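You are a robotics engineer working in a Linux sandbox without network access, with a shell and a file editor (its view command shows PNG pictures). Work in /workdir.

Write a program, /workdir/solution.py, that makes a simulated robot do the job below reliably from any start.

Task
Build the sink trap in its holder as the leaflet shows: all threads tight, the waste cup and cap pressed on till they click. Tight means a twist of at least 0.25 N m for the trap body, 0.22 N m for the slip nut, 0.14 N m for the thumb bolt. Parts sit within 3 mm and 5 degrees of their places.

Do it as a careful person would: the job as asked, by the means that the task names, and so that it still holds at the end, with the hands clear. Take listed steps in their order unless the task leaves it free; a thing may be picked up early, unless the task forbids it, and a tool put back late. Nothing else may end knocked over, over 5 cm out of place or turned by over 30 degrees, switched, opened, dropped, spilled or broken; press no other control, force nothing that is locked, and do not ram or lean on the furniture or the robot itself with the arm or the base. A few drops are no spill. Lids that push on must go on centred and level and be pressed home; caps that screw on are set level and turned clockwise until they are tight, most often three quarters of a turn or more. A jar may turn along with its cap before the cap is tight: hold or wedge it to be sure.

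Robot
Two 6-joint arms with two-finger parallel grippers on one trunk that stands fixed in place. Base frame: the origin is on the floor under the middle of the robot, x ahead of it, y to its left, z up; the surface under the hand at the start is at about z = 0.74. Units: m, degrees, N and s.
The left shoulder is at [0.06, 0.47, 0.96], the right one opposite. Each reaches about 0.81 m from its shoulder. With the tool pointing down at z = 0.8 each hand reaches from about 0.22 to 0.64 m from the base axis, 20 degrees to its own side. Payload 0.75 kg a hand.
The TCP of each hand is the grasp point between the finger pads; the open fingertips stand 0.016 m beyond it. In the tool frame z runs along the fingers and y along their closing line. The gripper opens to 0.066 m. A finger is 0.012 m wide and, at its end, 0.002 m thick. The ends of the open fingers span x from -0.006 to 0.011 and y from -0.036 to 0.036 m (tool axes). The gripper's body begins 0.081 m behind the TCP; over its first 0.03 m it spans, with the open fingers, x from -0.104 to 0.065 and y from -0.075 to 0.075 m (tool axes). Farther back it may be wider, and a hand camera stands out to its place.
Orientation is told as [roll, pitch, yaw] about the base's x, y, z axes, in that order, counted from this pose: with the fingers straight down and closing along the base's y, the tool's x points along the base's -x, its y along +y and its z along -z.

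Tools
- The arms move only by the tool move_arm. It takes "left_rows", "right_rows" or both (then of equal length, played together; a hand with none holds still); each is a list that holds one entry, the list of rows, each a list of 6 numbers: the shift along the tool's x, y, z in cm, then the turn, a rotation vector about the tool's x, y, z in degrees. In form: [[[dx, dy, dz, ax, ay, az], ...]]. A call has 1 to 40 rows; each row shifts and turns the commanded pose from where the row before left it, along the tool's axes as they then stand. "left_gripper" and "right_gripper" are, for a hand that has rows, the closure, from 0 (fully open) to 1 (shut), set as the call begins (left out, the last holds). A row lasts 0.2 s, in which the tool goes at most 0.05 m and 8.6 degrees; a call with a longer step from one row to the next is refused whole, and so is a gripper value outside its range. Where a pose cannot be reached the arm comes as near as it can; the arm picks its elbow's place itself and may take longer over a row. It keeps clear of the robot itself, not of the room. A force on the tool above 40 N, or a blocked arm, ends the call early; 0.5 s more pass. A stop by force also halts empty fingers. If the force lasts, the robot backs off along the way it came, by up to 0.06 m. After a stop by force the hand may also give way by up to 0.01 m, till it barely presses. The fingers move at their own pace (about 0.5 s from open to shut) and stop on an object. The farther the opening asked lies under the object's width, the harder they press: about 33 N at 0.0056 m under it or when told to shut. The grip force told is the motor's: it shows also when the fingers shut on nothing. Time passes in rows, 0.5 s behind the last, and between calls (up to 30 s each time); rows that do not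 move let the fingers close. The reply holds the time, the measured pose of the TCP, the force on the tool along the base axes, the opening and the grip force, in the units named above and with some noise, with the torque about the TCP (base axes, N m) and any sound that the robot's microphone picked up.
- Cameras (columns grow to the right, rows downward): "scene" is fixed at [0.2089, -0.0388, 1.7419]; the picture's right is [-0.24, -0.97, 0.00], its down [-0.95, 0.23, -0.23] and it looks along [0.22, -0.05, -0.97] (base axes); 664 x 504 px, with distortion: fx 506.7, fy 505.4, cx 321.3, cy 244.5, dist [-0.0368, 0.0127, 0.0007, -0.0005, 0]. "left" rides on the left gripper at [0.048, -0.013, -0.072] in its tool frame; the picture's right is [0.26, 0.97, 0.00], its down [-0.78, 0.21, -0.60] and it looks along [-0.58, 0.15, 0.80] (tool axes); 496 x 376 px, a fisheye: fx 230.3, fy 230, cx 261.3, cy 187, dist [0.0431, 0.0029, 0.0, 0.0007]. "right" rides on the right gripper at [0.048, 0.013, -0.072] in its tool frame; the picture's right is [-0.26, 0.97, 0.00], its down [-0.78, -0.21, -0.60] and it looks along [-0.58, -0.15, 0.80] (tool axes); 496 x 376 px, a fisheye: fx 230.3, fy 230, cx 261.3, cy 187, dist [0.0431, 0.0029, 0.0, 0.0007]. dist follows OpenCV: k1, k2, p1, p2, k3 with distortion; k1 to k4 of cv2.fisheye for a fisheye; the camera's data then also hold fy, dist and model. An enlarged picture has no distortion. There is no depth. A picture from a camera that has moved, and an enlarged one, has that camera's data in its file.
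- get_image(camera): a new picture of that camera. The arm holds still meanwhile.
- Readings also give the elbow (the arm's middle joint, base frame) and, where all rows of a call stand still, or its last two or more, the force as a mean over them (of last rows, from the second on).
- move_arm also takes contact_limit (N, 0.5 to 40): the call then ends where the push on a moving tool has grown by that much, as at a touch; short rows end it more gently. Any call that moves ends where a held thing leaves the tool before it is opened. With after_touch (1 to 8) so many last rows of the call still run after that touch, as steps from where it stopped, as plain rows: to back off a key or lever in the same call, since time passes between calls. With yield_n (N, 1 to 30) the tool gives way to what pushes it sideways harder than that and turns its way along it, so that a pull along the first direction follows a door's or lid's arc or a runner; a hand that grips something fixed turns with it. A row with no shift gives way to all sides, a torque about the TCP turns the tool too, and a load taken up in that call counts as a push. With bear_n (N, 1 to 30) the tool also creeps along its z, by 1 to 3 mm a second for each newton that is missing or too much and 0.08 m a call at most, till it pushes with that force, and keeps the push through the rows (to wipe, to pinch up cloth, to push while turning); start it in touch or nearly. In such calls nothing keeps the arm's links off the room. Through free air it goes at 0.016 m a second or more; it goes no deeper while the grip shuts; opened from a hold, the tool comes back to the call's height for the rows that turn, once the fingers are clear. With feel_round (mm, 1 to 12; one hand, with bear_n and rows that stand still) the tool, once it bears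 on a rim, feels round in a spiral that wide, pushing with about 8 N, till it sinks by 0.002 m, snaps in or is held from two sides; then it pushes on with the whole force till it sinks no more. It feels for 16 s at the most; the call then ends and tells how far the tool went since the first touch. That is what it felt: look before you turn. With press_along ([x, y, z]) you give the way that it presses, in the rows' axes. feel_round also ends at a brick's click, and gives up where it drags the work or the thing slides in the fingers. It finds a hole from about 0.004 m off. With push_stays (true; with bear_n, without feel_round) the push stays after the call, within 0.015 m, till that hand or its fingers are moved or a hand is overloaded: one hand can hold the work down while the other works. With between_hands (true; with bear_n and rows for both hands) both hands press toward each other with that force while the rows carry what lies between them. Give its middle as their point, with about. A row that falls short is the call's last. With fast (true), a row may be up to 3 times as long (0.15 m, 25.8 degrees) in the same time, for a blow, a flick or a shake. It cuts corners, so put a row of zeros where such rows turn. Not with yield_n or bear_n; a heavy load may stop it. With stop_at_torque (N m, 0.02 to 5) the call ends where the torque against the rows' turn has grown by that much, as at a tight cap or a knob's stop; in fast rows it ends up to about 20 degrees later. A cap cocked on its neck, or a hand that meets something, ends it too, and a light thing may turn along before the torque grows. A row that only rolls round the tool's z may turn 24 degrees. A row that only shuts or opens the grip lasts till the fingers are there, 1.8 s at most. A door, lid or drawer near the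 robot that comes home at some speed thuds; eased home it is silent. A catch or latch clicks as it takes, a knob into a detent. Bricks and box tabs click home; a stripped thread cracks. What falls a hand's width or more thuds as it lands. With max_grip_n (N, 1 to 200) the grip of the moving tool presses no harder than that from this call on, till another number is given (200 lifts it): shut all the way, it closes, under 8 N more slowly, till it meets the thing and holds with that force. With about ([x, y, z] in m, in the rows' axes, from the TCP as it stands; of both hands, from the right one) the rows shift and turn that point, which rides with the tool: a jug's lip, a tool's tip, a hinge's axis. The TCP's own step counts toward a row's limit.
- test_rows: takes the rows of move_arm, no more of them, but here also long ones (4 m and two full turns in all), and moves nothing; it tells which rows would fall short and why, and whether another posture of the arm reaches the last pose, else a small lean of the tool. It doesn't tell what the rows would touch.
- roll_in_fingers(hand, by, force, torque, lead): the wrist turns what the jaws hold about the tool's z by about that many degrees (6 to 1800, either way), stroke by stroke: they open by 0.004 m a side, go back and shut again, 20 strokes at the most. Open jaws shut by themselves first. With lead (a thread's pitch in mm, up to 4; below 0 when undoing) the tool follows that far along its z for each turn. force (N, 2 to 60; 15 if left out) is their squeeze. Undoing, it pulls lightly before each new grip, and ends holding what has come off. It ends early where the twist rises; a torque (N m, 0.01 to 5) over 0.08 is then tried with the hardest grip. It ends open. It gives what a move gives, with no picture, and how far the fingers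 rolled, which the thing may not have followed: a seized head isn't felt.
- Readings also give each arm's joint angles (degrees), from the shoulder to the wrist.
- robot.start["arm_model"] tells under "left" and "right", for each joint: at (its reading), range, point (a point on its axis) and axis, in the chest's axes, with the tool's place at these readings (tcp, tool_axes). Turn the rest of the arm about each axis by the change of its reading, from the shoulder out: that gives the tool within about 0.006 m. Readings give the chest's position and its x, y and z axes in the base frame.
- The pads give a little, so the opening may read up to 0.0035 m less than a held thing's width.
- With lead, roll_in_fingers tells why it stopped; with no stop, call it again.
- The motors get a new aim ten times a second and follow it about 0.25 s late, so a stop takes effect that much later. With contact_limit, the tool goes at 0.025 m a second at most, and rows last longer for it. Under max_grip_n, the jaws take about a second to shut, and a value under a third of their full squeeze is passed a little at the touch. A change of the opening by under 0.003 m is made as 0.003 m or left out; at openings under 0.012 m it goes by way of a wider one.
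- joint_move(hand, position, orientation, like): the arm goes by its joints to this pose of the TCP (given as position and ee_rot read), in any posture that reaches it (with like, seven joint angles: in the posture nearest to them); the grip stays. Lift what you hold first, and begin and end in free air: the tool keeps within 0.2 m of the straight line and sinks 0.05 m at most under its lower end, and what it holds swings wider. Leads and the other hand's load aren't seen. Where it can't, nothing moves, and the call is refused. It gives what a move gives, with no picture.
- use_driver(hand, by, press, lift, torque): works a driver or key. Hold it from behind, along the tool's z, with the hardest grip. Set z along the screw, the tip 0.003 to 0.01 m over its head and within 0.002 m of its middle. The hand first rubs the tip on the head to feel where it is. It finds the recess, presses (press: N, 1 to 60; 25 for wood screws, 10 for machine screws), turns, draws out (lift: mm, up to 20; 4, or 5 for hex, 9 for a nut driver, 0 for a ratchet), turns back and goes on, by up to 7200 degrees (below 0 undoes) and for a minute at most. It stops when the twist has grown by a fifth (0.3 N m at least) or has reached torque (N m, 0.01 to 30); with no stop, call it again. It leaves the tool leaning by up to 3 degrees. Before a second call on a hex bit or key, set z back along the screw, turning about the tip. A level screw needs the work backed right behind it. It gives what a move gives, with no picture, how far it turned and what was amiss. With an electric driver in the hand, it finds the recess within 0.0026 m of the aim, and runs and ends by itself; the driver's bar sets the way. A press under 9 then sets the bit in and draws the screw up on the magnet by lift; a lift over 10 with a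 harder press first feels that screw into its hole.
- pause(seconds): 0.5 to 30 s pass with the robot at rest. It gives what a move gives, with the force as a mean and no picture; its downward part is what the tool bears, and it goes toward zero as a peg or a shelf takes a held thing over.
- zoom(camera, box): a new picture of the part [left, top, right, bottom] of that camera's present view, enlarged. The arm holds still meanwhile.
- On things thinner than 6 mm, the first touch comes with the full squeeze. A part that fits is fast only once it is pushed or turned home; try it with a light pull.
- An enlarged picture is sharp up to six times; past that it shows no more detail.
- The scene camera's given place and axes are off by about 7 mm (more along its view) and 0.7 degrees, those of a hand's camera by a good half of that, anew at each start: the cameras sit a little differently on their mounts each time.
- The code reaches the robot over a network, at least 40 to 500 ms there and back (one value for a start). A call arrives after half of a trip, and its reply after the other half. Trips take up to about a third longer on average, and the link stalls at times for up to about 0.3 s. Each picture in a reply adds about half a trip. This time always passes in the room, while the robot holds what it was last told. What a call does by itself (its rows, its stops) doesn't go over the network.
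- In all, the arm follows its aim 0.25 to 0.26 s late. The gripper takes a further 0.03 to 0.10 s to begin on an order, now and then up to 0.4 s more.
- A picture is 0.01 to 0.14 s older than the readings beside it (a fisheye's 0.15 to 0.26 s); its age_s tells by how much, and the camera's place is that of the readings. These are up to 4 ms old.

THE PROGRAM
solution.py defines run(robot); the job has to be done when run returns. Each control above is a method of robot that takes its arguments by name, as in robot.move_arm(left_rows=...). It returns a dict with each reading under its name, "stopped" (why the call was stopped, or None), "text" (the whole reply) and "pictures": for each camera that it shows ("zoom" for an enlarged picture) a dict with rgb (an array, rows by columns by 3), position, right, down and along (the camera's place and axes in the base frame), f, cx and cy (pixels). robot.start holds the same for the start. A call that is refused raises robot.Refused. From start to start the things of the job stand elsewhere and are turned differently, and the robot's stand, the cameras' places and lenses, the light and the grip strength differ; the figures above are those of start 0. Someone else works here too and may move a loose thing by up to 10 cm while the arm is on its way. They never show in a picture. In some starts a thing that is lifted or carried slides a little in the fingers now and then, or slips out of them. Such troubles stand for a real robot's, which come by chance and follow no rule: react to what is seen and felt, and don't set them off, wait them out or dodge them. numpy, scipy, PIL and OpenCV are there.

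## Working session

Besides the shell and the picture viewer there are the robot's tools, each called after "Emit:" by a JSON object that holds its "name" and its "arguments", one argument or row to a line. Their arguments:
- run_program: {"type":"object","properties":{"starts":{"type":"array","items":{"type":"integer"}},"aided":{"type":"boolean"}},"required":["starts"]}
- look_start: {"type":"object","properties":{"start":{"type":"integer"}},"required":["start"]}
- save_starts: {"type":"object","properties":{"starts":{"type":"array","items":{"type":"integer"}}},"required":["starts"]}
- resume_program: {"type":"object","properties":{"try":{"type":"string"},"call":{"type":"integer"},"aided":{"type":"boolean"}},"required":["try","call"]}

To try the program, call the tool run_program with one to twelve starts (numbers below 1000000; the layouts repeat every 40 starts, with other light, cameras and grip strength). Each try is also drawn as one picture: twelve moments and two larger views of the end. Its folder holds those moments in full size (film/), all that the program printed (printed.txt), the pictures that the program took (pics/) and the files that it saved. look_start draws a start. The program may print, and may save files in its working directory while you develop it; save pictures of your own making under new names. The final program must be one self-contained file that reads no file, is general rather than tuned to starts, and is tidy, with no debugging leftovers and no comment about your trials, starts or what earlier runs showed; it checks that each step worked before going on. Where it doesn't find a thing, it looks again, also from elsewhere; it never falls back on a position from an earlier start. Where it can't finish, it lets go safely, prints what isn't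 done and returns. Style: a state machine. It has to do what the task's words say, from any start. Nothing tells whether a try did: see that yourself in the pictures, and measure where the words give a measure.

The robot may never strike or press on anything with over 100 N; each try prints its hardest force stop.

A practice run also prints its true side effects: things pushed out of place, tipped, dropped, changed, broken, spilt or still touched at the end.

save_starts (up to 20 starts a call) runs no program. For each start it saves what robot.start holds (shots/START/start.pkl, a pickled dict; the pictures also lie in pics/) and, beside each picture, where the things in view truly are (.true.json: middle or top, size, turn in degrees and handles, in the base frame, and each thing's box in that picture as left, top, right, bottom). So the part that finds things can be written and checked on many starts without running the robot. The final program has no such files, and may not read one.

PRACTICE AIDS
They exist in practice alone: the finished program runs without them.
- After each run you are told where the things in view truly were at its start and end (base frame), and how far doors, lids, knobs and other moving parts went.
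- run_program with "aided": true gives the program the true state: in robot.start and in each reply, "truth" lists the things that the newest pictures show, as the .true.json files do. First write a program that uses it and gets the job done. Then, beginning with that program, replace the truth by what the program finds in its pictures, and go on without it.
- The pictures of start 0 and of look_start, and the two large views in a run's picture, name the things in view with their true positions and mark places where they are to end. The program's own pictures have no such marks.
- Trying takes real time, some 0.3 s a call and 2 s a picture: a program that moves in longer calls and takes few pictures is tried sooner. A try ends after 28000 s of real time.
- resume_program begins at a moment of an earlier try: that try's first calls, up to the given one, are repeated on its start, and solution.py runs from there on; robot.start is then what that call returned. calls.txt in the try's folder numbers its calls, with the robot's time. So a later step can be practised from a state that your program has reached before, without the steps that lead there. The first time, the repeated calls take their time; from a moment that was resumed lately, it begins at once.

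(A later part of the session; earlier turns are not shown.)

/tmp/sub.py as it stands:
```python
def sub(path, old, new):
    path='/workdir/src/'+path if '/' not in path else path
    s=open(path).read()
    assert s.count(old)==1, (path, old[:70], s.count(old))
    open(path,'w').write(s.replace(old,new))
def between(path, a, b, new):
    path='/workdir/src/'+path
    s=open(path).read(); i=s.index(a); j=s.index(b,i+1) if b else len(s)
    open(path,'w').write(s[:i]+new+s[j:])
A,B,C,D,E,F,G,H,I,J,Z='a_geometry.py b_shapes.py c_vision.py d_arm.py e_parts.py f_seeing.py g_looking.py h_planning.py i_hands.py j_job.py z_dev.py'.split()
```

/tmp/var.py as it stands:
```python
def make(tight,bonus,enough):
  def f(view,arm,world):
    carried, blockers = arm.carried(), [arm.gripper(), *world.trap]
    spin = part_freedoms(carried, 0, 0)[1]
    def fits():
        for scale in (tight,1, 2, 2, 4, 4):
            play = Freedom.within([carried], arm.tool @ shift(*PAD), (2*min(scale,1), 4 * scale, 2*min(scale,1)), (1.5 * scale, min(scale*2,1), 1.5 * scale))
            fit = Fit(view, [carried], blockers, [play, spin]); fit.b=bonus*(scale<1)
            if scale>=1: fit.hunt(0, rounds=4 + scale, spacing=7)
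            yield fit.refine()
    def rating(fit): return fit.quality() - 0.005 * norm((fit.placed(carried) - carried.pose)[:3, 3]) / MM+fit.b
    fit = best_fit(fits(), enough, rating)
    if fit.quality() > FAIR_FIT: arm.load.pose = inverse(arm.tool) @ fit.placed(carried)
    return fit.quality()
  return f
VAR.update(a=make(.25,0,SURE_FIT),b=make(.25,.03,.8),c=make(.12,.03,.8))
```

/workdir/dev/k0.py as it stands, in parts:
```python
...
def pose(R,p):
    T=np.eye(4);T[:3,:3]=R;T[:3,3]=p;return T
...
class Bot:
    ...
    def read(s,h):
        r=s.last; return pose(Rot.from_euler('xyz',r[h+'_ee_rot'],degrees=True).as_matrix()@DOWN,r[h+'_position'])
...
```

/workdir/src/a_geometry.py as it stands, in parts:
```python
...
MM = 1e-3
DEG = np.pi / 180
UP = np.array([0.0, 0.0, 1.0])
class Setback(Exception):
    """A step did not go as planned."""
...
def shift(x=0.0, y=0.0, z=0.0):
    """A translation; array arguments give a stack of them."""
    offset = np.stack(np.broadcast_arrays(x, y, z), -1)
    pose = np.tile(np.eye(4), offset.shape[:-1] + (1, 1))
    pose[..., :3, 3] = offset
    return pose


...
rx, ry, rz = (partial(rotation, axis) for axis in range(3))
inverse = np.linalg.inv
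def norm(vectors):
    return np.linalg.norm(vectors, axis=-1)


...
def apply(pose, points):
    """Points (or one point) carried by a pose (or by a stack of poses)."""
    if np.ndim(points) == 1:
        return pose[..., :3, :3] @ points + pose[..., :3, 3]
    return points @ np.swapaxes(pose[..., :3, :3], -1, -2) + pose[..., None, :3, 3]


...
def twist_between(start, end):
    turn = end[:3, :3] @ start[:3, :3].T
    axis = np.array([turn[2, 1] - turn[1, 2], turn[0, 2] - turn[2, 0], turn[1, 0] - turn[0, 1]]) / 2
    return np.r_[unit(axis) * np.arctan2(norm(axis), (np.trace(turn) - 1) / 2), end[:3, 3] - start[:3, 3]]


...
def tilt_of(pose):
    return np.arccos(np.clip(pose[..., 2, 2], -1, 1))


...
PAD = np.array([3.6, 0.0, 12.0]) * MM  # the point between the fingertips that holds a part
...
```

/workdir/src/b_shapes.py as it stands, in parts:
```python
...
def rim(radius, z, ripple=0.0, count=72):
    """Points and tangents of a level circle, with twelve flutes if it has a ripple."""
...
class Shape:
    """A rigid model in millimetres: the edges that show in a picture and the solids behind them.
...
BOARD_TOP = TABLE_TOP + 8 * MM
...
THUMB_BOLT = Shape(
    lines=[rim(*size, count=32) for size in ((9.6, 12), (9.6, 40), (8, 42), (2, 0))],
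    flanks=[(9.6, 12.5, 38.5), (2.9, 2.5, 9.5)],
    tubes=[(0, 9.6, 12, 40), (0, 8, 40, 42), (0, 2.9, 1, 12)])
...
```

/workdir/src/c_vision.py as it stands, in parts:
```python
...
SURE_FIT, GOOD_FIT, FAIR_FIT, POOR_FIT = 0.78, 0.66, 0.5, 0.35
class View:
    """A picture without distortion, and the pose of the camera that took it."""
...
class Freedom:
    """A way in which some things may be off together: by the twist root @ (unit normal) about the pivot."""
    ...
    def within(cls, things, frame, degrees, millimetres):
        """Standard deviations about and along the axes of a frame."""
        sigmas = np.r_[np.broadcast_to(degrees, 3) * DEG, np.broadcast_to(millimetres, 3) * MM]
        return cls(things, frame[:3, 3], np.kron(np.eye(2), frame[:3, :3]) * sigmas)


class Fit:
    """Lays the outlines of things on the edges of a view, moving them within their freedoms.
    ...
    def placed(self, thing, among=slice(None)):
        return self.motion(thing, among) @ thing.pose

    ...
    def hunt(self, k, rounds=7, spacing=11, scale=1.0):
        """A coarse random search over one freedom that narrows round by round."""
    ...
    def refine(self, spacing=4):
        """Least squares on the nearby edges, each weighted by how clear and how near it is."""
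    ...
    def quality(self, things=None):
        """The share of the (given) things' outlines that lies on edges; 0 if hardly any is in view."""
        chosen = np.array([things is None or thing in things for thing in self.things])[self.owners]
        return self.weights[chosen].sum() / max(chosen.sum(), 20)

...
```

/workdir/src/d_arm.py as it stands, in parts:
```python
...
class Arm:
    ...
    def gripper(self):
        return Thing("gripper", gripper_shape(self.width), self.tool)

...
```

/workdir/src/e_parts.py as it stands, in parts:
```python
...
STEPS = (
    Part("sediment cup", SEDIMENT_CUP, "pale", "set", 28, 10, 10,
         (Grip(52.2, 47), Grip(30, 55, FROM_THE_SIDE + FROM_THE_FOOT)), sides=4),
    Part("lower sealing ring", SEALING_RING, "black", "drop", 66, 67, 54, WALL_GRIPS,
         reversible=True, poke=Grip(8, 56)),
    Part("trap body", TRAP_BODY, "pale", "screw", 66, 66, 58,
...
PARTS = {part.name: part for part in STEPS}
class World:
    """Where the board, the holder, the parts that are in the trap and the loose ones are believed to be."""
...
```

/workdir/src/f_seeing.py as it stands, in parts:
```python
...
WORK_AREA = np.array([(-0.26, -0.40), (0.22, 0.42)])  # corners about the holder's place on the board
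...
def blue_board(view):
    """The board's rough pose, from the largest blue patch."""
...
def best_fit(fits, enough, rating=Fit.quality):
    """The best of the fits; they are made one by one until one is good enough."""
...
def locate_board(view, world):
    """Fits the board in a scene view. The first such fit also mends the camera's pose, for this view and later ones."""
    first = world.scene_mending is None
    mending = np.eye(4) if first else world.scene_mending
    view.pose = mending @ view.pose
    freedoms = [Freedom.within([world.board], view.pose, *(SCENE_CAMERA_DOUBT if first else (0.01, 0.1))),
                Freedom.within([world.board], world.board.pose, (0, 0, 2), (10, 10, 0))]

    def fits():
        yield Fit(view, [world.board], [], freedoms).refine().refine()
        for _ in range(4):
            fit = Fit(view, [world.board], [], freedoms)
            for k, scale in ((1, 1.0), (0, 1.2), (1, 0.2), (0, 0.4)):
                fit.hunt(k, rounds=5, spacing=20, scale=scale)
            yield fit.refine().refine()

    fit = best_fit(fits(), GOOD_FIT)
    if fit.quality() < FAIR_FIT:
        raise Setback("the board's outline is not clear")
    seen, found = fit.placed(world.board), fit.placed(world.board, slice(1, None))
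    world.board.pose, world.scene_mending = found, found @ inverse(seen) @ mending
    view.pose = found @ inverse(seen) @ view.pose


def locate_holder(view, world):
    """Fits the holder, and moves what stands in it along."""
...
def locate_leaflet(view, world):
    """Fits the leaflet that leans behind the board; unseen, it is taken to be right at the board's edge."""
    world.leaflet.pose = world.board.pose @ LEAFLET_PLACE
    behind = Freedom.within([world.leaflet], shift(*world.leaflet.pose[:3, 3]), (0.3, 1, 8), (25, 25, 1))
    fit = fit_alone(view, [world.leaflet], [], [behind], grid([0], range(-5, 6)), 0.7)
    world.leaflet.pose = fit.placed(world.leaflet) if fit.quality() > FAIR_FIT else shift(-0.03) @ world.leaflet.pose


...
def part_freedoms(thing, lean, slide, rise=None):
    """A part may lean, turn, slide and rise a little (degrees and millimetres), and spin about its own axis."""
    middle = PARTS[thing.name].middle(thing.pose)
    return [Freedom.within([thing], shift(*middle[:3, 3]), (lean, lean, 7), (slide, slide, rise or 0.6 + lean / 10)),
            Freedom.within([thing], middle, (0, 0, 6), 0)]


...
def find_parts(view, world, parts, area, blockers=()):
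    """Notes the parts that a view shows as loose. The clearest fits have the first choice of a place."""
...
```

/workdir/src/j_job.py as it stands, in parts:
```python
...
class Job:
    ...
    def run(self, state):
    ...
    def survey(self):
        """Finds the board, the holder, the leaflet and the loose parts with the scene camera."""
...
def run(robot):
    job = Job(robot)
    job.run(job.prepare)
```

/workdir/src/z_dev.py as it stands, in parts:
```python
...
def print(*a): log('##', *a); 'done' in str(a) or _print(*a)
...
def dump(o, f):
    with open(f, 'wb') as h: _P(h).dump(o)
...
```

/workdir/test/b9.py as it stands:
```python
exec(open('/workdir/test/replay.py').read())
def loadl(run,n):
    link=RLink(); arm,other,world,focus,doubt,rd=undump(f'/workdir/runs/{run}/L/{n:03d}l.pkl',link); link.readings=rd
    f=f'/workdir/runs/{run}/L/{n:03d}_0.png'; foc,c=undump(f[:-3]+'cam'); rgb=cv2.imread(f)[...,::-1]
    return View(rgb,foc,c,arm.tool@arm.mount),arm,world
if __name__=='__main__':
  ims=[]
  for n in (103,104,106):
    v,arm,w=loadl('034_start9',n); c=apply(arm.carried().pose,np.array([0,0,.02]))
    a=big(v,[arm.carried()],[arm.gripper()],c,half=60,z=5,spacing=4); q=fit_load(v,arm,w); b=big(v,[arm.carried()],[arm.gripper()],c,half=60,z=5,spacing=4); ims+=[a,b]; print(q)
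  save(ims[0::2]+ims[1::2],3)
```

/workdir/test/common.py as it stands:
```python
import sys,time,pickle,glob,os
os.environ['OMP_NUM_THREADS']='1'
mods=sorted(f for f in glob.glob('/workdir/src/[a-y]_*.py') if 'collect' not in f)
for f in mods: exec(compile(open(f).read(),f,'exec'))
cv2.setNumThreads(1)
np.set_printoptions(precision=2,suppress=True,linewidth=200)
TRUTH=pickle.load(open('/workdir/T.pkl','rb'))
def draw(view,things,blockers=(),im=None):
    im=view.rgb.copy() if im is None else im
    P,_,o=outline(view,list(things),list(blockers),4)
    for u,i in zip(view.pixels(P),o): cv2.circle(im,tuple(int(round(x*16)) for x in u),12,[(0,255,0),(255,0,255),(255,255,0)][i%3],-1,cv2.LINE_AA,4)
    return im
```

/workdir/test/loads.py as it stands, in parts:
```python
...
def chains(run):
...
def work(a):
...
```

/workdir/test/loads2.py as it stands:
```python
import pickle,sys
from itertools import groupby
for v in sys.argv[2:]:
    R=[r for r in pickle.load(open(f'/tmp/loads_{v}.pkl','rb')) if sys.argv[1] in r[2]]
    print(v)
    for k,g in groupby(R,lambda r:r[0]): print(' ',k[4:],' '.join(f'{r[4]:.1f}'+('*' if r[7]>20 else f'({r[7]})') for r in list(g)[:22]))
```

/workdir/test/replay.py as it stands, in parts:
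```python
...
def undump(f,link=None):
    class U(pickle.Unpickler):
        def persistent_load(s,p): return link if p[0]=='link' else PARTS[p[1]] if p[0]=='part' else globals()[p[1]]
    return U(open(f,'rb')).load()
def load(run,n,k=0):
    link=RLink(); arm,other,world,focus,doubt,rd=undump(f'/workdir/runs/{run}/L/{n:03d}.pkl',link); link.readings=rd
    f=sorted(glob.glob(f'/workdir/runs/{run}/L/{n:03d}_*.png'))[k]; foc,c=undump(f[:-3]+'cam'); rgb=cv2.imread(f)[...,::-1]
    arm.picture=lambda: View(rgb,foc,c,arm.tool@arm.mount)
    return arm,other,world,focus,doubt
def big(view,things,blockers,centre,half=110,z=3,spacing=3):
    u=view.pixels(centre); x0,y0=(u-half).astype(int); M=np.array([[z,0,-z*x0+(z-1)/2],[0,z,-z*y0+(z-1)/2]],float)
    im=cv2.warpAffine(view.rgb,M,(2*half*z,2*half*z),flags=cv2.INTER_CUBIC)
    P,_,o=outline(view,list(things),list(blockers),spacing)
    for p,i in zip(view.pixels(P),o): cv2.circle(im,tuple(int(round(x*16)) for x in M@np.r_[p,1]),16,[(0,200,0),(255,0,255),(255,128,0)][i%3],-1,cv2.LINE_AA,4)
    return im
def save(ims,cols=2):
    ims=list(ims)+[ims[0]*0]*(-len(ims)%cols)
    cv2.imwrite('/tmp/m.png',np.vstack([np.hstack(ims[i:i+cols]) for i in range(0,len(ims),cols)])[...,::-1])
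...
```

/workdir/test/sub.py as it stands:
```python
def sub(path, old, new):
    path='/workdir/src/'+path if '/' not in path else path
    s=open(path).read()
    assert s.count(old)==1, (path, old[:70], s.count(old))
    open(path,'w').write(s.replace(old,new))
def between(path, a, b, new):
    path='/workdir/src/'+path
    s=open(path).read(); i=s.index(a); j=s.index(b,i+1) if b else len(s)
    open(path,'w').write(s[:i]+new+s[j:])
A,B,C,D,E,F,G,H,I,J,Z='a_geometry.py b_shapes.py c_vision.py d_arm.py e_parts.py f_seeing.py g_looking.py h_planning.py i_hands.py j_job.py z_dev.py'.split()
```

View /tmp/m.png

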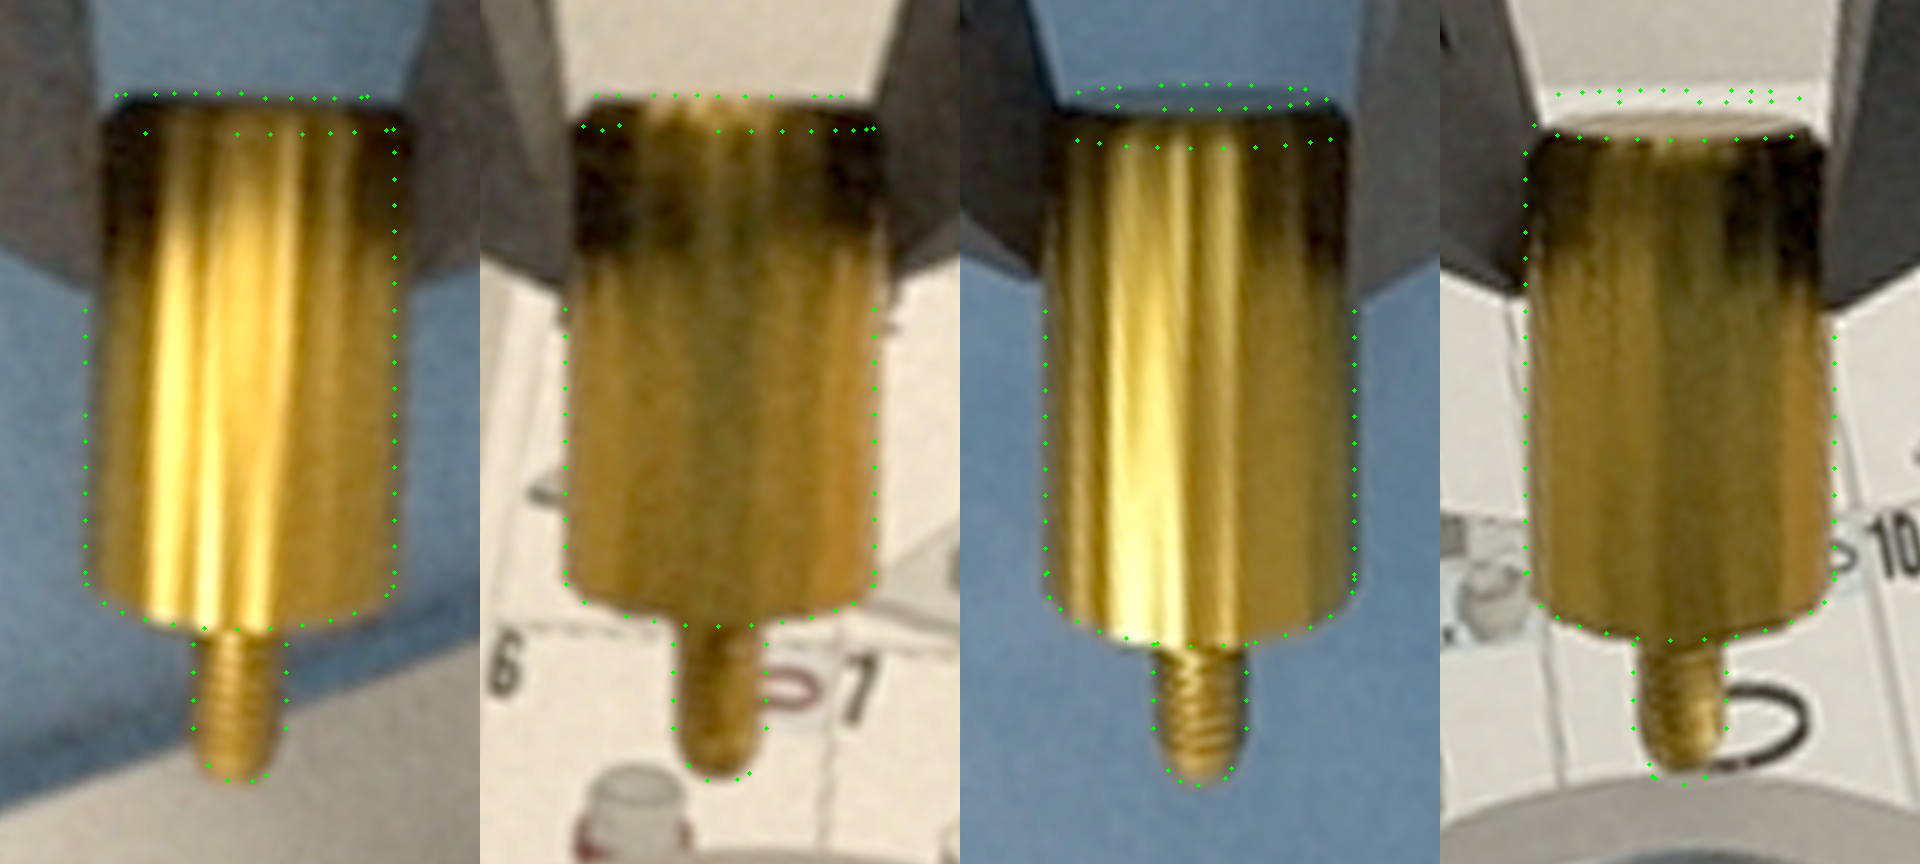

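```bash
cd /workdir; cat > test/bolts.py <<'EOF'
exec(open('/workdir/test/loads.py').read().split("VAR={")[0])
def shape(top=8.6,zt=42,shank=2.75,head=9.6,zh=12,tip=(2,0)):
    return Shape(lines=[rim(*s,count=32) for s in ((head,zh),(top,zt),tip)],flanks=[(head,zh+.5,39.5),(shank,2.5,9.5)],tubes=[(0,head,zh,41),(0,top,41,42),(0,shank,1.5,12)])
def tight(k):
  def f(view,arm,world):
    carried, blockers = arm.carried(), [arm.gripper(), *world.trap]
    spin = part_freedoms(carried, 0, 0)[1]
    def fits():
        for scale in (k,1, 2, 2, 4, 4):
            play = Freedom.within([carried], arm.tool @ shift(*PAD), (2*min(scale,1), 4 * scale, 2*min(scale,1)), (1.5 * scale, min(scale*2,1), 1.5 * scale))
            fit = Fit(view, [carried], blockers, [play, spin])
            if scale>=1: fit.hunt(0, rounds=4 + scale, spacing=7)
            yield fit.refine()
    def rating(fit): return fit.quality() - 0.005 * norm((fit.placed(carried) - carried.pose)[:3, 3]) / MM
    fit = best_fit(fits(), SURE_FIT, rating)
    if fit.quality() > FAIR_FIT: arm.load.pose = inverse(arm.tool) @ fit.placed(carried)
    return fit.quality()
  return f
VAR={}; SH={}
exec(open('/tmp/bv.py').read())
def job(a):
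    if SH[a[2]] is not None: THUMB_BOLT.__dict__.update(SH[a[2]].__dict__)
    return work(a)
runs=[os.path.basename(d) for r in sys.argv[1].split(',') for d in sorted(glob.glob(f'/workdir/runs/{r}_start*')) if not d.endswith('034_start2')]
CH=[(run,ch) for run in runs for ch in chains(run) if loadl(run,ch[0][0])[1].load.name=='thumb bolt']
for variant in sys.argv[2:]:
    with mp.Pool(2) as P: R=[r for c in P.map(job,[(run,ch[:12],variant) for run,ch in CH],1) for r in c]
    X=np.array([r[3:] for r in R if r[7]<20])
    print(f'{variant} n{len(X):3d} q {X[:,0].mean():.2f}/{X[:,0].min():.2f} xy rms {np.sqrt((X[:,1]**2).mean()):.2f} max {X[:,1].max():.1f} z {X[:,2].mean():.1f}±{X[:,2].std():.1f} tilt err {np.sqrt(((X[:,3]-X[:,4])**2).mean()):.1f}')
    pickle.dump(R,open(f'/tmp/loads_{variant}.pkl','wb'))
EOF
cat > /tmp/bv.py <<'EOF'
for n,(f,s) in dict(old=(fit_load,None),a=(fit_load,shape()),b=(tight(.25),shape()),c=(fit_load,shape(head=9.75)),d=(tight(.25),shape(head=9.75)),e=(fit_load,shape(zt=41.6)),f=(tight(.25),shape(zt=41.6))).items(): VAR[n]=f; SH[n]=s
EOF
time python3 test/bolts.py 034 old a b c d e f; python3 test/loads2.py bolt a b
```

```text
old n 63 q 0.80/0.74 xy rms 3.37 max 5.5 z 1.2±0.9 tilt err 2.6
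a n 63 q 0.85/0.78 xy rms 1.10 max 2.6 z -0.0±0.6 tilt err 1.0
b n 63 q 0.84/0.79 xy rms 0.91 max 2.0 z 0.1±0.5 tilt err 1.1
c n 63 q 0.85/0.79 xy rms 1.08 max 2.4 z -0.0±0.5 tilt err 1.0
d n 63 q 0.85/0.79 xy rms 1.02 max 2.3 z -0.0±0.4 tilt err 1.1
e n 63 q 0.86/0.79 xy rms 1.86 max 3.0 z 0.7±0.6 tilt err 2.0
f n 63 q 0.85/0.80 xy rms 1.11 max 2.1 z 0.4±0.5 tilt err 1.5
a
  start0 0.6* 0.2* 0.8* 0.9* 1.3(1) 1.5(0) 0.9(1) 1.3(1) 1.4(2) 1.9(2)
  start15 1.0* 0.7* 0.3* 0.3* 1.1(1) 0.9(1) 0.4(6) 1.0(6) 0.8(3) 0.9(3) 0.4(6) 0.0(6) 0.2(6) 0.6(6) 0.6(6)
  start26 0.4* 0.6* 0.6* 0.7* 1.1(1) 1.2(1) 1.1(5) 1.0(1) 0.4(4) 0.8(4) 0.3(6) 0.5(4) 0.4(7) 0.5(6) 0.4(4)
  start3 0.9* 1.0(1) 1.7(2) 1.8(2) 1.4(1) 1.5(1)
  start33 1.0* 0.5(3) 0.7(2) 1.3(1) 1.2(1) 1.0(1)
  start4 0.2* 0.6(2) 0.5(1) 0.3(2) 0.1(2) 0.7(1) 1.0(0) 1.0(0) 0.5(1) 1.1(1) 0.5(2) 0.2(2)
  start5 1.1* 2.6(4) 2.0(2) 2.1(0)
  start9 2.1* 1.3* 0.5* 1.1* 1.1(2) 1.4(8) 1.1(8) 1.5(7) 1.2(6) 0.7(8) 1.4(7) 1.4(5) 1.1(6) 1.0(3) 1.1(5)
b
  start0 0.6* 0.2* 0.8* 1.0* 1.3(1) 1.6(0) 0.8(1) 1.8(1) 1.9(2) 2.0(2)
  start15 1.0* 0.8* 0.2* 0.4* 1.0(1) 0.9(1) 0.3(6) 0.8(6) 0.8(3) 0.8(3) 0.4(6) 0.2(6) 0.3(6) 0.5(6) 0.5(6)
  start26 0.3* 0.8* 0.7* 0.8* 0.9(1) 0.9(1) 1.0(5) 1.1(1) 0.3(4) 0.8(4) 0.3(6) 0.4(4) 0.6(7) 0.7(6) 0.3(4)
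  start3 2.3* 0.5(1) 1.3(2) 0.8(2) 0.4(1) 0.3(1)
  start33 0.9* 1.6(3) 1.8(2) 1.5(1) 1.6(1) 1.2(1)
  start4 0.2* 0.6(2) 0.7(1) 0.5(2) 0.2(2) 0.6(1) 0.3(0) 0.6(0) 0.3(1) 1.1(1) 0.8(2) 0.7(2)
  start5 0.4* 0.9(4) 0.2(2) 0.4(0)
  start9 2.1* 1.2* 0.5* 1.1* 0.7(2) 0.9(8) 0.8(8) 0.8(7) 0.6(6) 0.5(8) 1.1(7) 1.0(5) 0.6(6) 0.7(3) 0.8(5)
real	0m20.431s
user	0m33.918s
sys	0m2.109s
```

```bash
cd /workdir; cat > /tmp/e3.py <<'EOF'
exec(open('/workdir/test/sub.py').read())
between(B,'THUMB_BOLT = Shape(','WASTE_CAP','''THUMB_BOLT = Shape(
    lines=[rim(*size, count=32) for size in ((9.6, 12), (8.6, 42), (2, 0))],
    flanks=[(9.6, 12.5, 39.5), (2.75, 2.5, 9.5)],
    tubes=[(0, 9.6, 12, 41), (0, 8.6, 41, 42), (0, 2.75, 1.5, 12)])
''')
EOF
python3 /tmp/e3.py; cat test/survey.py; echo ------; cat test/sv3.py; ls runs | head -80 | tr '\n' ' '
```

```text
exec(open('/workdir/test/common.py').read())
for f in sorted(glob.glob('/workdir/runs/*/survey.pkl')):
    s=int(f.split('start')[1].split('/')[0])
    if len(sys.argv)>1 and str(s) not in sys.argv[1:]: continue
    d=pickle.load(open(f,'rb')); t=time.process_time(); w=World()
    w.board.pose=blue_board(View(*d['whole'])); w.holder.pose=w.board.pose.copy(); b0=w.board.pose.copy(); v=View(*d['tiles'])
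    log=[]; fl={}
    def DBG2(p,f):
        T=TRUTH[s%40]; c=np.array(T['trap holder']['centre']); m=apply(inverse(w.holder.pose),p.middle(f[2])[:3,3])+[c[0],c[1],BOARD_TOP]
        if min(norm(m-x['centre']) for x in T.values() if x['name'] in p.name)>.025 and f[1]>.5: fl[p.name[-6:]]=max(fl.get(p.name[-6:],0),round(float(f[1]),2))
    DBG=lambda n,a,q: log.append(f'{n[-6:]}{"*" if a else ""} {q:.2f}')
    try: locate_board(v,w,True); w.holder.pose=w.board.pose; locate_holder(v,w); locate_leaflet(v,w)
    except Setback as e: print(s,e); continue
    t1=time.process_time(); find_parts(v,w,STEPS,WORK_AREA); T=TRUTH[s%40]; c=np.array(T['trap holder']['centre']); msg=''; worst=0
    for p in STEPS:
        if p.name not in w.loose: msg+=f' MISSING {p.name};'; continue
        th=w.loose[p.name]; m=apply(inverse(w.holder.pose),p.middle(th.pose)[:3,3])+[c[0],c[1],BOARD_TOP]
        tr=min([x for n,x in T.items() if x['name'] in p.name],key=lambda x:norm(m-x['centre'])); e=(m-tr['centre'])*1e3; ti=tilt_of(th.pose)/DEG
        if p.reversible: ti=min(ti,180-ti); tr['tilt']=min(tr['tilt'],180-tr['tilt'])
        if p.name=='trap body': e=(apply(inverse(w.holder.pose),apply(th.pose,np.array([.0147,0,.034])))+[c[0],c[1],BOARD_TOP]-tr['centre'])*1e3 if norm(e)>5 else e
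        if norm(e)>4.5 or abs(ti-tr['tilt'])>7: msg+=f' {p.name} {e.round()} tilt {ti:.0f}/{tr["tilt"]};'
        else: worst=max(worst,norm(e))
    print(s,f'{t1-t:.1f}+{time.process_time()-t1:.1f}s',((w.holder.pose[:2,3]-c[:2])*1e3).round(),round(yaw_of(w.board.pose)/DEG,1),'worst',round(worst,1),'LF',((w.leaflet.pose[:2,3]-w.holder.pose[:2,3])*1e3).round(),round(yaw_of(w.leaflet.pose)/DEG),msg,'\n    ',' '.join(log),'FALSE',fl,flush=True)
    cv2.imwrite(f'/tmp/s{s}.png',draw(v,[w.board,w.holder,w.leaflet,*w.loose.values()])[...,::-1])
------
exec(open('/workdir/test/common.py').read())
s=7; part=PARTS['waste strainer']
f=[f for f in glob.glob(f'/workdir/runs/*_start{s}/survey.pkl')][0]
d=pickle.load(open(f,'rb')); w=World()
w.board.pose=blue_board(View(*d['whole'])); w.holder.pose=w.board.pose.copy(); v=View(*d['tiles'])
locate_board(v,w,True); locate_holder(v,w); locate_leaflet(v,w)
T=TRUTH[7]; c=np.array(T['trap holder']['centre']); m=apply(w.board.pose,np.array(T[part.name]['centre'])-[c[0],c[1],BOARD_TOP]); print(m)
spots,places,pixel=free_spots(v,w,part,WORK_AREA,[w.leaflet,w.holder]); print(pixel,np.sort(norm((spots-m)[:,:2]))[:4])
pose=shift(m[0],m[1],BOARD_TOP)
print(fit_loose(v,w,part,pose,[w.holder])[:2], v.masks['pale'].take(v.index(v.pixels(apply(pose,part.shape.core)))).reshape(3,-1).mean(1))
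u=v.pixels(m).astype(int); sl=np.s_[u[1]-80:u[1]+80,u[0]-80:u[0]+80]
im=np.hstack([v.rgb[sl],np.dstack([v.masks['pale'][sl]*255]*3).astype(np.uint8),np.dstack([v.edge_map[0][sl]*255]*3).astype(np.uint8),draw(v,[Thing('',part.shape,pose)])[sl]])
cv2.imwrite('/tmp/m.png',cv2.resize(im,None,fx=2.5,fy=2.5)[...,::-1])
src=open('/workdir/src/f_seeing.py').read()
i=src.index('def scan('); j=src.index('def fit_loose')
exec(src[i:j].replace("return [pose for _, pose in sorted(found, key=lambda entry: -entry[0])]","return sorted(found, key=lambda entry: -entry[0])").replace("            for _ in range(2):","            k=norm((members-m)[:,:2]).argmin()\n            if norm((members[k]-m)[:2])<.003: print('true',tilt_of(turn),score[k],len(points),members[middle],members[k],view.masks[part.colour].take(core, mode='clip').mean(0)[k], score[norm((members-m)[:,:2])<.01].max())\n            for _ in range(2):"))
for sc,p in scan(v,w,part,WORK_AREA,[w.leaflet,w.holder],False)[:14]: print(round(sc,1),p[:3,3],round(tilt_of(p)/DEG))
003_start0 004_start0 005_start0 006_start0 007_start0 007_start4 007_start8 008_start0 008_start4 009_start0 010_start0 010_start13 010_start4 010_start8 011_start4 012_start4 013_start4 014_start4 015_start4 016_start4 017_start4 018_start4 019_start0 020_start11 020_start4 020_start5 021_start4 022_start4 023_start4 024_start4 025_start4 026_start4 027_start4 028_start4 029_start4 030_start0 030_start7 031_start41 031_start42 031_start43 031_start45 031_start46 031_start48 031_start49 031_start50 031_start58 031_start61 031_start62 031_start71 032_start0 032_start4 032_start7 033_start0 033_start14 033_start2 033_start26 033_start4 033_start7 034_start0 034_start14 034_start15 034_start19 034_start2 034_start26 034_start3 034_start31 034_start33 034_start4 034_start5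 034_start9 035_start14 035_start19 
```

```bash
cd /workdir; cat > test/survey.py <<'EOF'
exec(open('/workdir/test/replay.py').read())
import multiprocessing as mp
def one(f):
    s=int(f.split('start')[1].split('/')[0]); t=time.process_time(); w=World()
    if f.endswith('survey.pkl'): d=pickle.load(open(f,'rb')); w.board.pose=blue_board(View(*d['whole'])); mk=lambda:View(*d['tiles'][:3],d['tiles'][3].copy())
    else: mk=lambda:View(*undump(f)); w.board.pose=blue_board(mk())
    v=mk()
    try: locate_board(v,w); w.holder.pose=w.board.pose; locate_leaflet(v,w); locate_holder(v,w)
    except Setback as e: return f'{s} {e}'
    b0=w.board.pose.copy(); v2=mk(); w.board.pose=shift(.012,-.008)@b0@rz(.02); locate_board(v2,w); again=twist_between(b0,w.board.pose); w.board.pose=b0
    t1=time.process_time(); find_parts(v,w,STEPS,WORK_AREA); T=TRUTH[s%40]; c=np.array(T['trap holder']['centre']); msg=''; worst=0
    for p in STEPS:
        if p.name not in w.loose: msg+=f' MISSING {p.name};'; continue
        th=w.loose[p.name]; m=apply(inverse(w.holder.pose),apply(th.pose,np.array([.0147*(p.sides==1),0,p.height/2])))+[c[0],c[1],BOARD_TOP]
        tr=min([x for n,x in T.items() if x['name'] in p.name],key=lambda x:norm(m-x['centre'])); e=(m-tr['centre'])*1e3; ti=tilt_of(th.pose)/DEG
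        if norm(e)>4.5 or abs(ti-tr['tilt'])>7: msg+=f' {p.name} {e.round()} tilt {ti:.0f}/{tr["tilt"]};'
        else: worst=max(worst,norm(e))
        if p.name=='dip tube' and ti>30: msg+=f' tube foot {apply(inverse(w.board.pose),th.pose[:3,3]).round(3)} top {apply(inverse(w.board.pose),apply(th.pose,UP*.095)).round(3)}'
    return f'{f[14:25]} {t1-t:.1f}+{time.process_time()-t1:.1f}s worst {worst:.1f} again {again[2]/DEG:.2f} {again[3:5]*1e3} {msg}'
fs=sorted(glob.glob('/workdir/runs/*/survey.pkl'))+[min(g,key=lambda f:int(f.split('scene')[1][:-4])) for d in sorted(glob.glob('/workdir/runs/03[3-9]_*')+glob.glob('/workdir/runs/04*')) for g in [glob.glob(d+'/L/scene*.pkl')] if g]
fs=[f for f in fs if len(sys.argv)<2 or any(a in f for a in sys.argv[1:])]
with mp.Pool(2) as P:
    for r in P.imap(one,fs): print(r,flush=True)
EOF
time python3 test/survey.py
```

```text
030_start0/ 1.1+20.3s worst 3.8 again -0.01 [-0.    0.74]  red washer [-0. -0.  3.] tilt 8/0;
030_start7/ 1.5+26.4s worst 1.2 again 0.00 [ 0.01 -0.  ] 
031_start41 0.7+18.0s worst 2.4 again 0.00 [-0.04  0.11]  red washer [-1. -0.  2.] tilt 9/0;
031_start42 0.7+19.9s worst 0.8 again -0.00 [ 0.01 -0.01]  red washer [0. 0. 2.] tilt 7/0;
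031_start43 0.7+21.4s worst 0.7 again -0.00 [ 0.01 -0.  ]  red washer [-1. -0.  5.] tilt 14/15; slip nut [-2. -0.  2.] tilt 1/14; thumb bolt [-1.  1. -1.] tilt 103/113;
031_start45 0.7+24.3s worst 1.7 again 0.00 [ 0.02 -0.  ] 
031_start46 0.8+40.5s worst 0.9 again -0.00 [-0.01 -0.  ] 
031_start48 0.7+21.3s worst 1.3 again -0.00 [ 0.01 -0.01]  upper sealing ring [ -0. 250.   0.] tilt 0/0; MISSING waste cap;
031_start49 0.7+20.8s worst 2.4 again -0.00 [ 0.02 -0.01] 
031_start50 0.8+24.7s worst 3.9 again -0.00 [-0.   -0.03]  red washer [-1. -2.  6.] tilt 22/15;
031_start58 0.7+40.5s worst 3.2 again 0.00 [-0. -0.]  tube foot [-0.1   0.29  0.01] top [-0.1   0.38  0.01]
031_start61 0.7+17.5s worst 2.7 again 0.00 [-0.01 -0.01] 
031_start62 1.2+49.7s worst 4.2 again 0.01 [-0.04  0.03] 
031_start71 0.8+41.6s worst 2.5 again 0.00 [-0. -0.] 
033_start0/ 0.7+18.8s worst 2.2 again 0.00 [0.01 0.  ]  red washer [-0.  0.  3.] tilt 8/0;
033_start14 0.9+22.9s worst 2.5 again -0.01 [0.06 2.9 ]  tube foot [-0.15  0.28  0.01] top [-0.15  0.38  0.01]
033_start2/ 0.7+35.2s worst 0.8 again -0.01 [-0.02  0.01]  red washer [-0.  0.  3.] tilt 7/0; waste cap [253. 487.   2.] tilt 0/17;
033_start26 0.7+16.9s worst 2.0 again -0.00 [0.01 0.06]  slip nut [-3.  0.  2.] tilt 0/15; upper sealing ring [ -0. 250.   0.] tilt 0/0;
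033_start4/ 0.8+28.6s worst 2.3 again 0.00 [0.01 0.02]  waste cap [209. 453.  -0.] tilt 0/0;
033_start7/ 1.0+29.0s worst 4.0 again -0.01 [-0.07  0.01]  trap body [ 0. -5. -1.] tilt 90/90; red washer [ 5. -4. -0.] tilt 1/0; slip nut [ 5. -1. -0.] tilt 0/0; thumb bolt [ 5. -2. -1.] tilt 90/90; waste cap [229. 240.  -0.] tilt 0/0;
034_start0/ 0.6+28.9s worst 2.2 again 0.00 [ 0.   -0.01]  red washer [0. 0. 2.] tilt 8/0;
034_start14 0.9+39.5s worst 2.5 again -0.01 [0.05 2.92]  tube foot [-0.15  0.28  0.01] top [-0.15  0.38  0.01]
034_start15 1.2+61.2s worst 2.9 again 0.00 [ 0.09 -0.02]  red washer [ 0. -1.  3.] tilt 13/0;
034_start19 0.8+58.2s worst 2.5 again -0.00 [ 0.02 -0.01]  tube foot [-0.12  0.29  0.01] top [-0.12  0.38  0.01] red washer [-1.  0.  2.] tilt 5/14;
034_start2/ 1.2+44.0s worst 0.8 again -0.01 [-0.02  0.01]  red washer [0. 0. 2.] tilt 7/0; waste cap [253. 487.   2.] tilt 0/17;
034_start26 0.9+20.1s worst 2.2 again 0.00 [0.01 0.07]  slip nut [-3. -0.  2.] tilt 0/15; upper sealing ring [ -0. 250.   0.] tilt 0/0;
034_start3/ 1.0+37.0s worst 0.9 again 0.01 [-0.01 -0.01]  red washer [-1.  0.  4.] tilt 4/15; thumb bolt [-1.  1.  1.] tilt 90/113;
034_start31 1.5+50.1s worst 2.5 again -0.01 [-0.03  0.03] 
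Still running in the background as job /tmp/bash_jobs.1000/07841936acfb (pid 9299).
```

```bash
cd /workdir; kill -- -$(cat /tmp/bash_jobs.1000/07841936acfb/pid); grep -h -A12 "^survey" runs/034_start2/out.txt | grep -i "cap\|survey" | head; grep -h "waste cap" runs/034_start4/out.txt | head; grep -h "waste cap" runs/033_start7/out.txt | head -5;  cat > test/board.py <<'EOF'
exec(open('/workdir/test/replay.py').read())
import multiprocessing as mp
_bf=best_fit
def best_fit(fits,enough,rating=Fit.quality):
    fits=list(fits); Q.append(' '.join(f'{f.quality():.2f}' for f in fits)); return _bf(fits,enough,rating)
def one(f):
    global Q; Q=[]
    w=World(); mk=lambda:View(*undump(f)); w.board.pose=blue_board(mk()); v=mk(); locate_board(v,w)
    b0=w.board.pose.copy(); w.board.pose=shift(.012,-.008)@b0@rz(.02); m=w.scene_mending; locate_board(mk(),w); again=twist_between(b0,w.board.pose); w.board.pose=b0; w.scene_mending=m;  locate_board(mk(),w)
    return f'{f[14:25]} {Q} {again[2]/DEG:.2f} {again[3:5]*1e3}'
fs=[min(g,key=lambda f:int(f.split('scene')[1][:-4])) for d in sorted(glob.glob('/workdir/runs/03[3-9]_*')+glob.glob('/workdir/runs/04*')) for g in [glob.glob(d+'/L/scene*.pkl')] if g]
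with mp.Pool(2) as P:
    for r in P.imap(one,fs): print(r,flush=True)
EOF
time python3 test/board.py
```

```text
survey [sediment cup] call 4 t4.3 real 12 cpu 1
survey [trap body] call 183 t354.3 real 975 cpu 93
    waste cap err[-0.1  0.1 -0.6] tilt 16/16
survey [red washer] call 329 t628.1 real 1653 cpu 108
    waste cap err[ 14.9  11.1   0.4] tilt 16/16
survey [upper sealing ring] call 601 t1126.0 real 2730 cpu 135
    waste cap err[ 14.9  11.1   0.4] tilt 16/16
survey [upper sealing ring] call 641 t1189.4 real 2856 cpu 144
    waste cap err[ 14.9  11.1   0.4] tilt 16/16
survey [upper sealing ring] call 662 t1226.3 real 2930 cpu 149
    waste cap err[209.9 453.2  -0.2] tilt 0/0
    waste cap err[ 0.   0.1 -0. ] tilt 0/0
plan [waste cap] call 933 t1795.5 real 4977 cpu 137
take [waste cap] call 933 t1795.5 real 4977 cpu 137
insert [waste cap] call 948 t1829.7 real 5020 cpu 138
inspect [waste cap] call 974 t1875.4 real 5113 cpu 140
tick_off [waste cap] call 975 t1875.4 real 5115 cpu 141
## waste cap: done
    waste cap err[ 0.3 -0.3 -0.2] tilt 0/0
    waste cap err[ 0.3 -0.3 -0.2] tilt 0/0
    waste cap err[ 0.3 -0.3 -0.2] tilt 0/0
    waste cap err[ 0.3 -0.3 -0.2] tilt 0/0
plan [waste cap] call 679 t1285.0 real 2602 cpu 119
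033_start0/ ['0.86 0.86 0.86 0.86 0.86', '0.20 0.85 0.85 0.85 0.85', '0.85 0.85 0.85 0.85 0.85'] 0.00 [ 0.01 -0.  ]
033_start14 ['0.80 0.83 0.83 0.83 0.83', '0.23 0.80 0.80 0.80 0.80', '0.79 0.80 0.80 0.80 0.80'] -0.01 [0.06 2.95]
033_start2/ ['0.84 0.84 0.84 0.84 0.84', '0.17 0.84 0.84 0.84 0.84', '0.84 0.84 0.84 0.84 0.84'] -0.01 [-0.02  0.01]
033_start26 ['0.86 0.86 0.86 0.86 0.86', '0.27 0.86 0.86 0.86 0.86', '0.86 0.86 0.86 0.86 0.86'] 0.00 [0.02 0.07]
033_start4/ ['0.83 0.83 0.83 0.83 0.83', '0.13 0.83 0.83 0.83 0.83', '0.83 0.83 0.83 0.83 0.83'] 0.00 [0.01 0.02]
033_start7/ ['0.67 0.83 0.82 0.80 0.82', '0.63 0.64 0.67 0.67 0.67', '0.67 0.68 0.67 0.63 0.67'] -0.00 [-0.02  0.04]
034_start0/ ['0.86 0.86 0.86 0.86 0.86', '0.20 0.85 0.85 0.85 0.85', '0.85 0.85 0.85 0.85 0.85'] 0.00 [ 0. -0.]
034_start14 ['0.80 0.83 0.83 0.83 0.83', '0.22 0.81 0.80 0.80 0.81', '0.80 0.80 0.81 0.81 0.81'] -0.00 [0.06 2.92]
034_start15 ['0.79 0.81 0.81 0.81 0.81', '0.32 0.79 0.79 0.79 0.79', '0.80 0.80 0.79 0.79 0.80'] 0.01 [ 0.08 -0.  ]
034_start19 ['0.85 0.85 0.84 0.85 0.85', '0.20 0.84 0.84 0.84 0.84', '0.84 0.84 0.84 0.84 0.84'] -0.00 [ 0.02 -0.02]
034_start2/ ['0.84 0.84 0.84 0.84 0.84', '0.18 0.84 0.84 0.84 0.84', '0.84 0.84 0.84 0.84 0.84'] -0.01 [-0.02  0.01]
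034_start26 ['0.86 0.86 0.86 0.86 0.86', '0.28 0.86 0.86 0.86 0.86', '0.86 0.86 0.86 0.86 0.86'] -0.00 [0.01 0.07]
034_start3/ ['0.85 0.85 0.79 0.80 0.85', '0.15 0.84 0.85 0.85 0.85', '0.85 0.84 0.84 0.84 0.84'] 0.01 [ 0.   -0.03]
034_start31 ['0.77 0.76 0.77 0.77 0.76', '0.25 0.77 0.77 0.77 0.76', '0.77 0.77 0.77 0.77 0.77'] -0.01 [-0.02  0.03]
034_start33 ['0.82 0.82 0.82 0.82 0.82', '0.12 0.82 0.82 0.82 0.82', '0.82 0.82 0.82 0.82 0.82'] 0.00 [-0.01  0.03]
034_start4/ ['0.83 0.83 0.83 0.83 0.83', '0.11 0.83 0.83 0.83 0.83', '0.83 0.83 0.83 0.83 0.83'] -0.00 [-0.01  0.06]
034_start5/ ['0.83 0.84 0.83 0.83 0.83', '0.27 0.83 0.83 0.83 0.83', '0.83 0.83 0.83 0.83 0.83'] 0.00 [0.02 0.02]
034_start9/ ['0.82 0.82 0.82 0.82 0.82', '0.17 0.82 0.82 0.82 0.82', '0.82 0.82 0.82 0.82 0.82'] -0.00 [0.02 0.  ]
035_start14 ['0.80 0.83 0.83 0.83 0.83', '0.21 0.80 0.80 0.80 0.80', '0.80 0.80 0.80 0.80 0.80'] -0.01 [0.06 2.96]
035_start19 ['0.84 0.84 0.84 0.84 0.84', '0.19 0.84 0.84 0.84 0.84', '0.84 0.84 0.84 0.84 0.84'] -0.00 [ 0.01 -0.02]
real	0m36.308s
user	1m3.014s
sys	0m5.632s
```

```bash
cd /workdir; cat > /tmp/e4.py <<'EOF'
exec(open('/workdir/test/sub.py').read())
sub(F,'''        yield Fit(view, [world.board], [], freedoms).refine().refine()
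''','')
sub(F,'''    fit = best_fit(fits(), GOOD_FIT)
    if fit.quality() < FAIR_FIT:
        raise Setback("the board''','''    fit = best_fit(fits(), 1)
    if fit.quality() < FAIR_FIT:
        raise Setback("the board''')
EOF
python3 /tmp/e4.py; cat > test/cap.py <<'EOF'
exec(open('/workdir/test/replay.py').read())
import multiprocessing as mp
part=PARTS['waste cap']
_fl=fit_loose
def fit_loose(v,w,p,pose,b):
    r=_fl(v,w,p,pose,b)
    if p is part: LOG.append(r)
    return r
def one(run):
    global LOG; LOG=[]
    f=min(glob.glob(f'/workdir/runs/{run}/L/scene*.pkl'),key=lambda f:int(f.split('scene')[1][:-4])); s=int(run.split('start')[1])
    w=World(); v=View(*undump(f)); w.board.pose=blue_board(v); locate_board(v,w); w.holder.pose=w.board.pose; locate_leaflet(v,w); locate_holder(v,w)
    find_parts(v,w,STEPS,WORK_AREA); T=TRUTH[s%40]; c=np.array(T['trap holder']['centre']); m=apply(w.board.pose,np.array(T[part.name]['centre'])-[c[0],c[1],BOARD_TOP])
    print(run,[(round(e,1),round(q,2),(apply(inverse(w.board.pose),p[:3,3])[:2]*1e3).round()) for e,q,p in LOG], apply(inverse(w.board.pose),m))
    th=w.loose[part.name]
    return [big(v,[th],[],th.pose[:3,3],70,3,4),big(v,[],[],m,70,3) if 0 else big(v,[th],[],m,70,3)]
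with mp.Pool(2) as P: R=P.map(one,sys.argv[1:])
save([r[0] for r in R]+[r[1] for r in R],len(R))
EOF
time python3 test/cap.py 034_start2 033_start4 033_start7 034_start4
```

```text
033_start4 [(np.float64(30.2), np.float64(0.71), array([  62., -130.])), (np.float64(42.4), np.float64(0.87), array([ 79., 225.])), (np.float64(29.4), np.float64(0.7), array([  62., -131.])), (np.float64(31.7), np.float64(0.73), array([ 73., 125.]))] [-0.13 -0.23  0.01]
033_start7 [(np.float64(41.0), np.float64(0.89), array([-132., -108.])), (np.float64(21.2), np.float64(0.67), array([-137., -102.])), (np.float64(38.1), np.float64(0.83), array([ 92., 137.])), (np.float64(38.6), np.float64(0.83), array([ 92., 138.]))] [-0.13 -0.11  0.01]
034_start2 [(np.float64(36.7), np.float64(0.79), array([ 65., 131.])), (np.float64(38.0), np.float64(0.82), array([-184., -255.])), (np.float64(35.5), np.float64(0.8), array([ 65., 131.])), (np.float64(44.5), np.float64(0.87), array([ 69., 233.]))] [-0.18 -0.26  0.01]
034_start4 [(np.float64(28.9), np.float64(0.69), array([  63., -129.])), (np.float64(31.0), np.float64(0.71), array([  62., -130.])), (np.float64(45.4), np.float64(0.86), array([ 79., 225.])), (np.float64(47.9), np.float64(0.89), array([-131., -228.]))] [-0.13 -0.23  0.01]
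real	1m57.766s
user	3m33.484s
sys	0m1.260s
```

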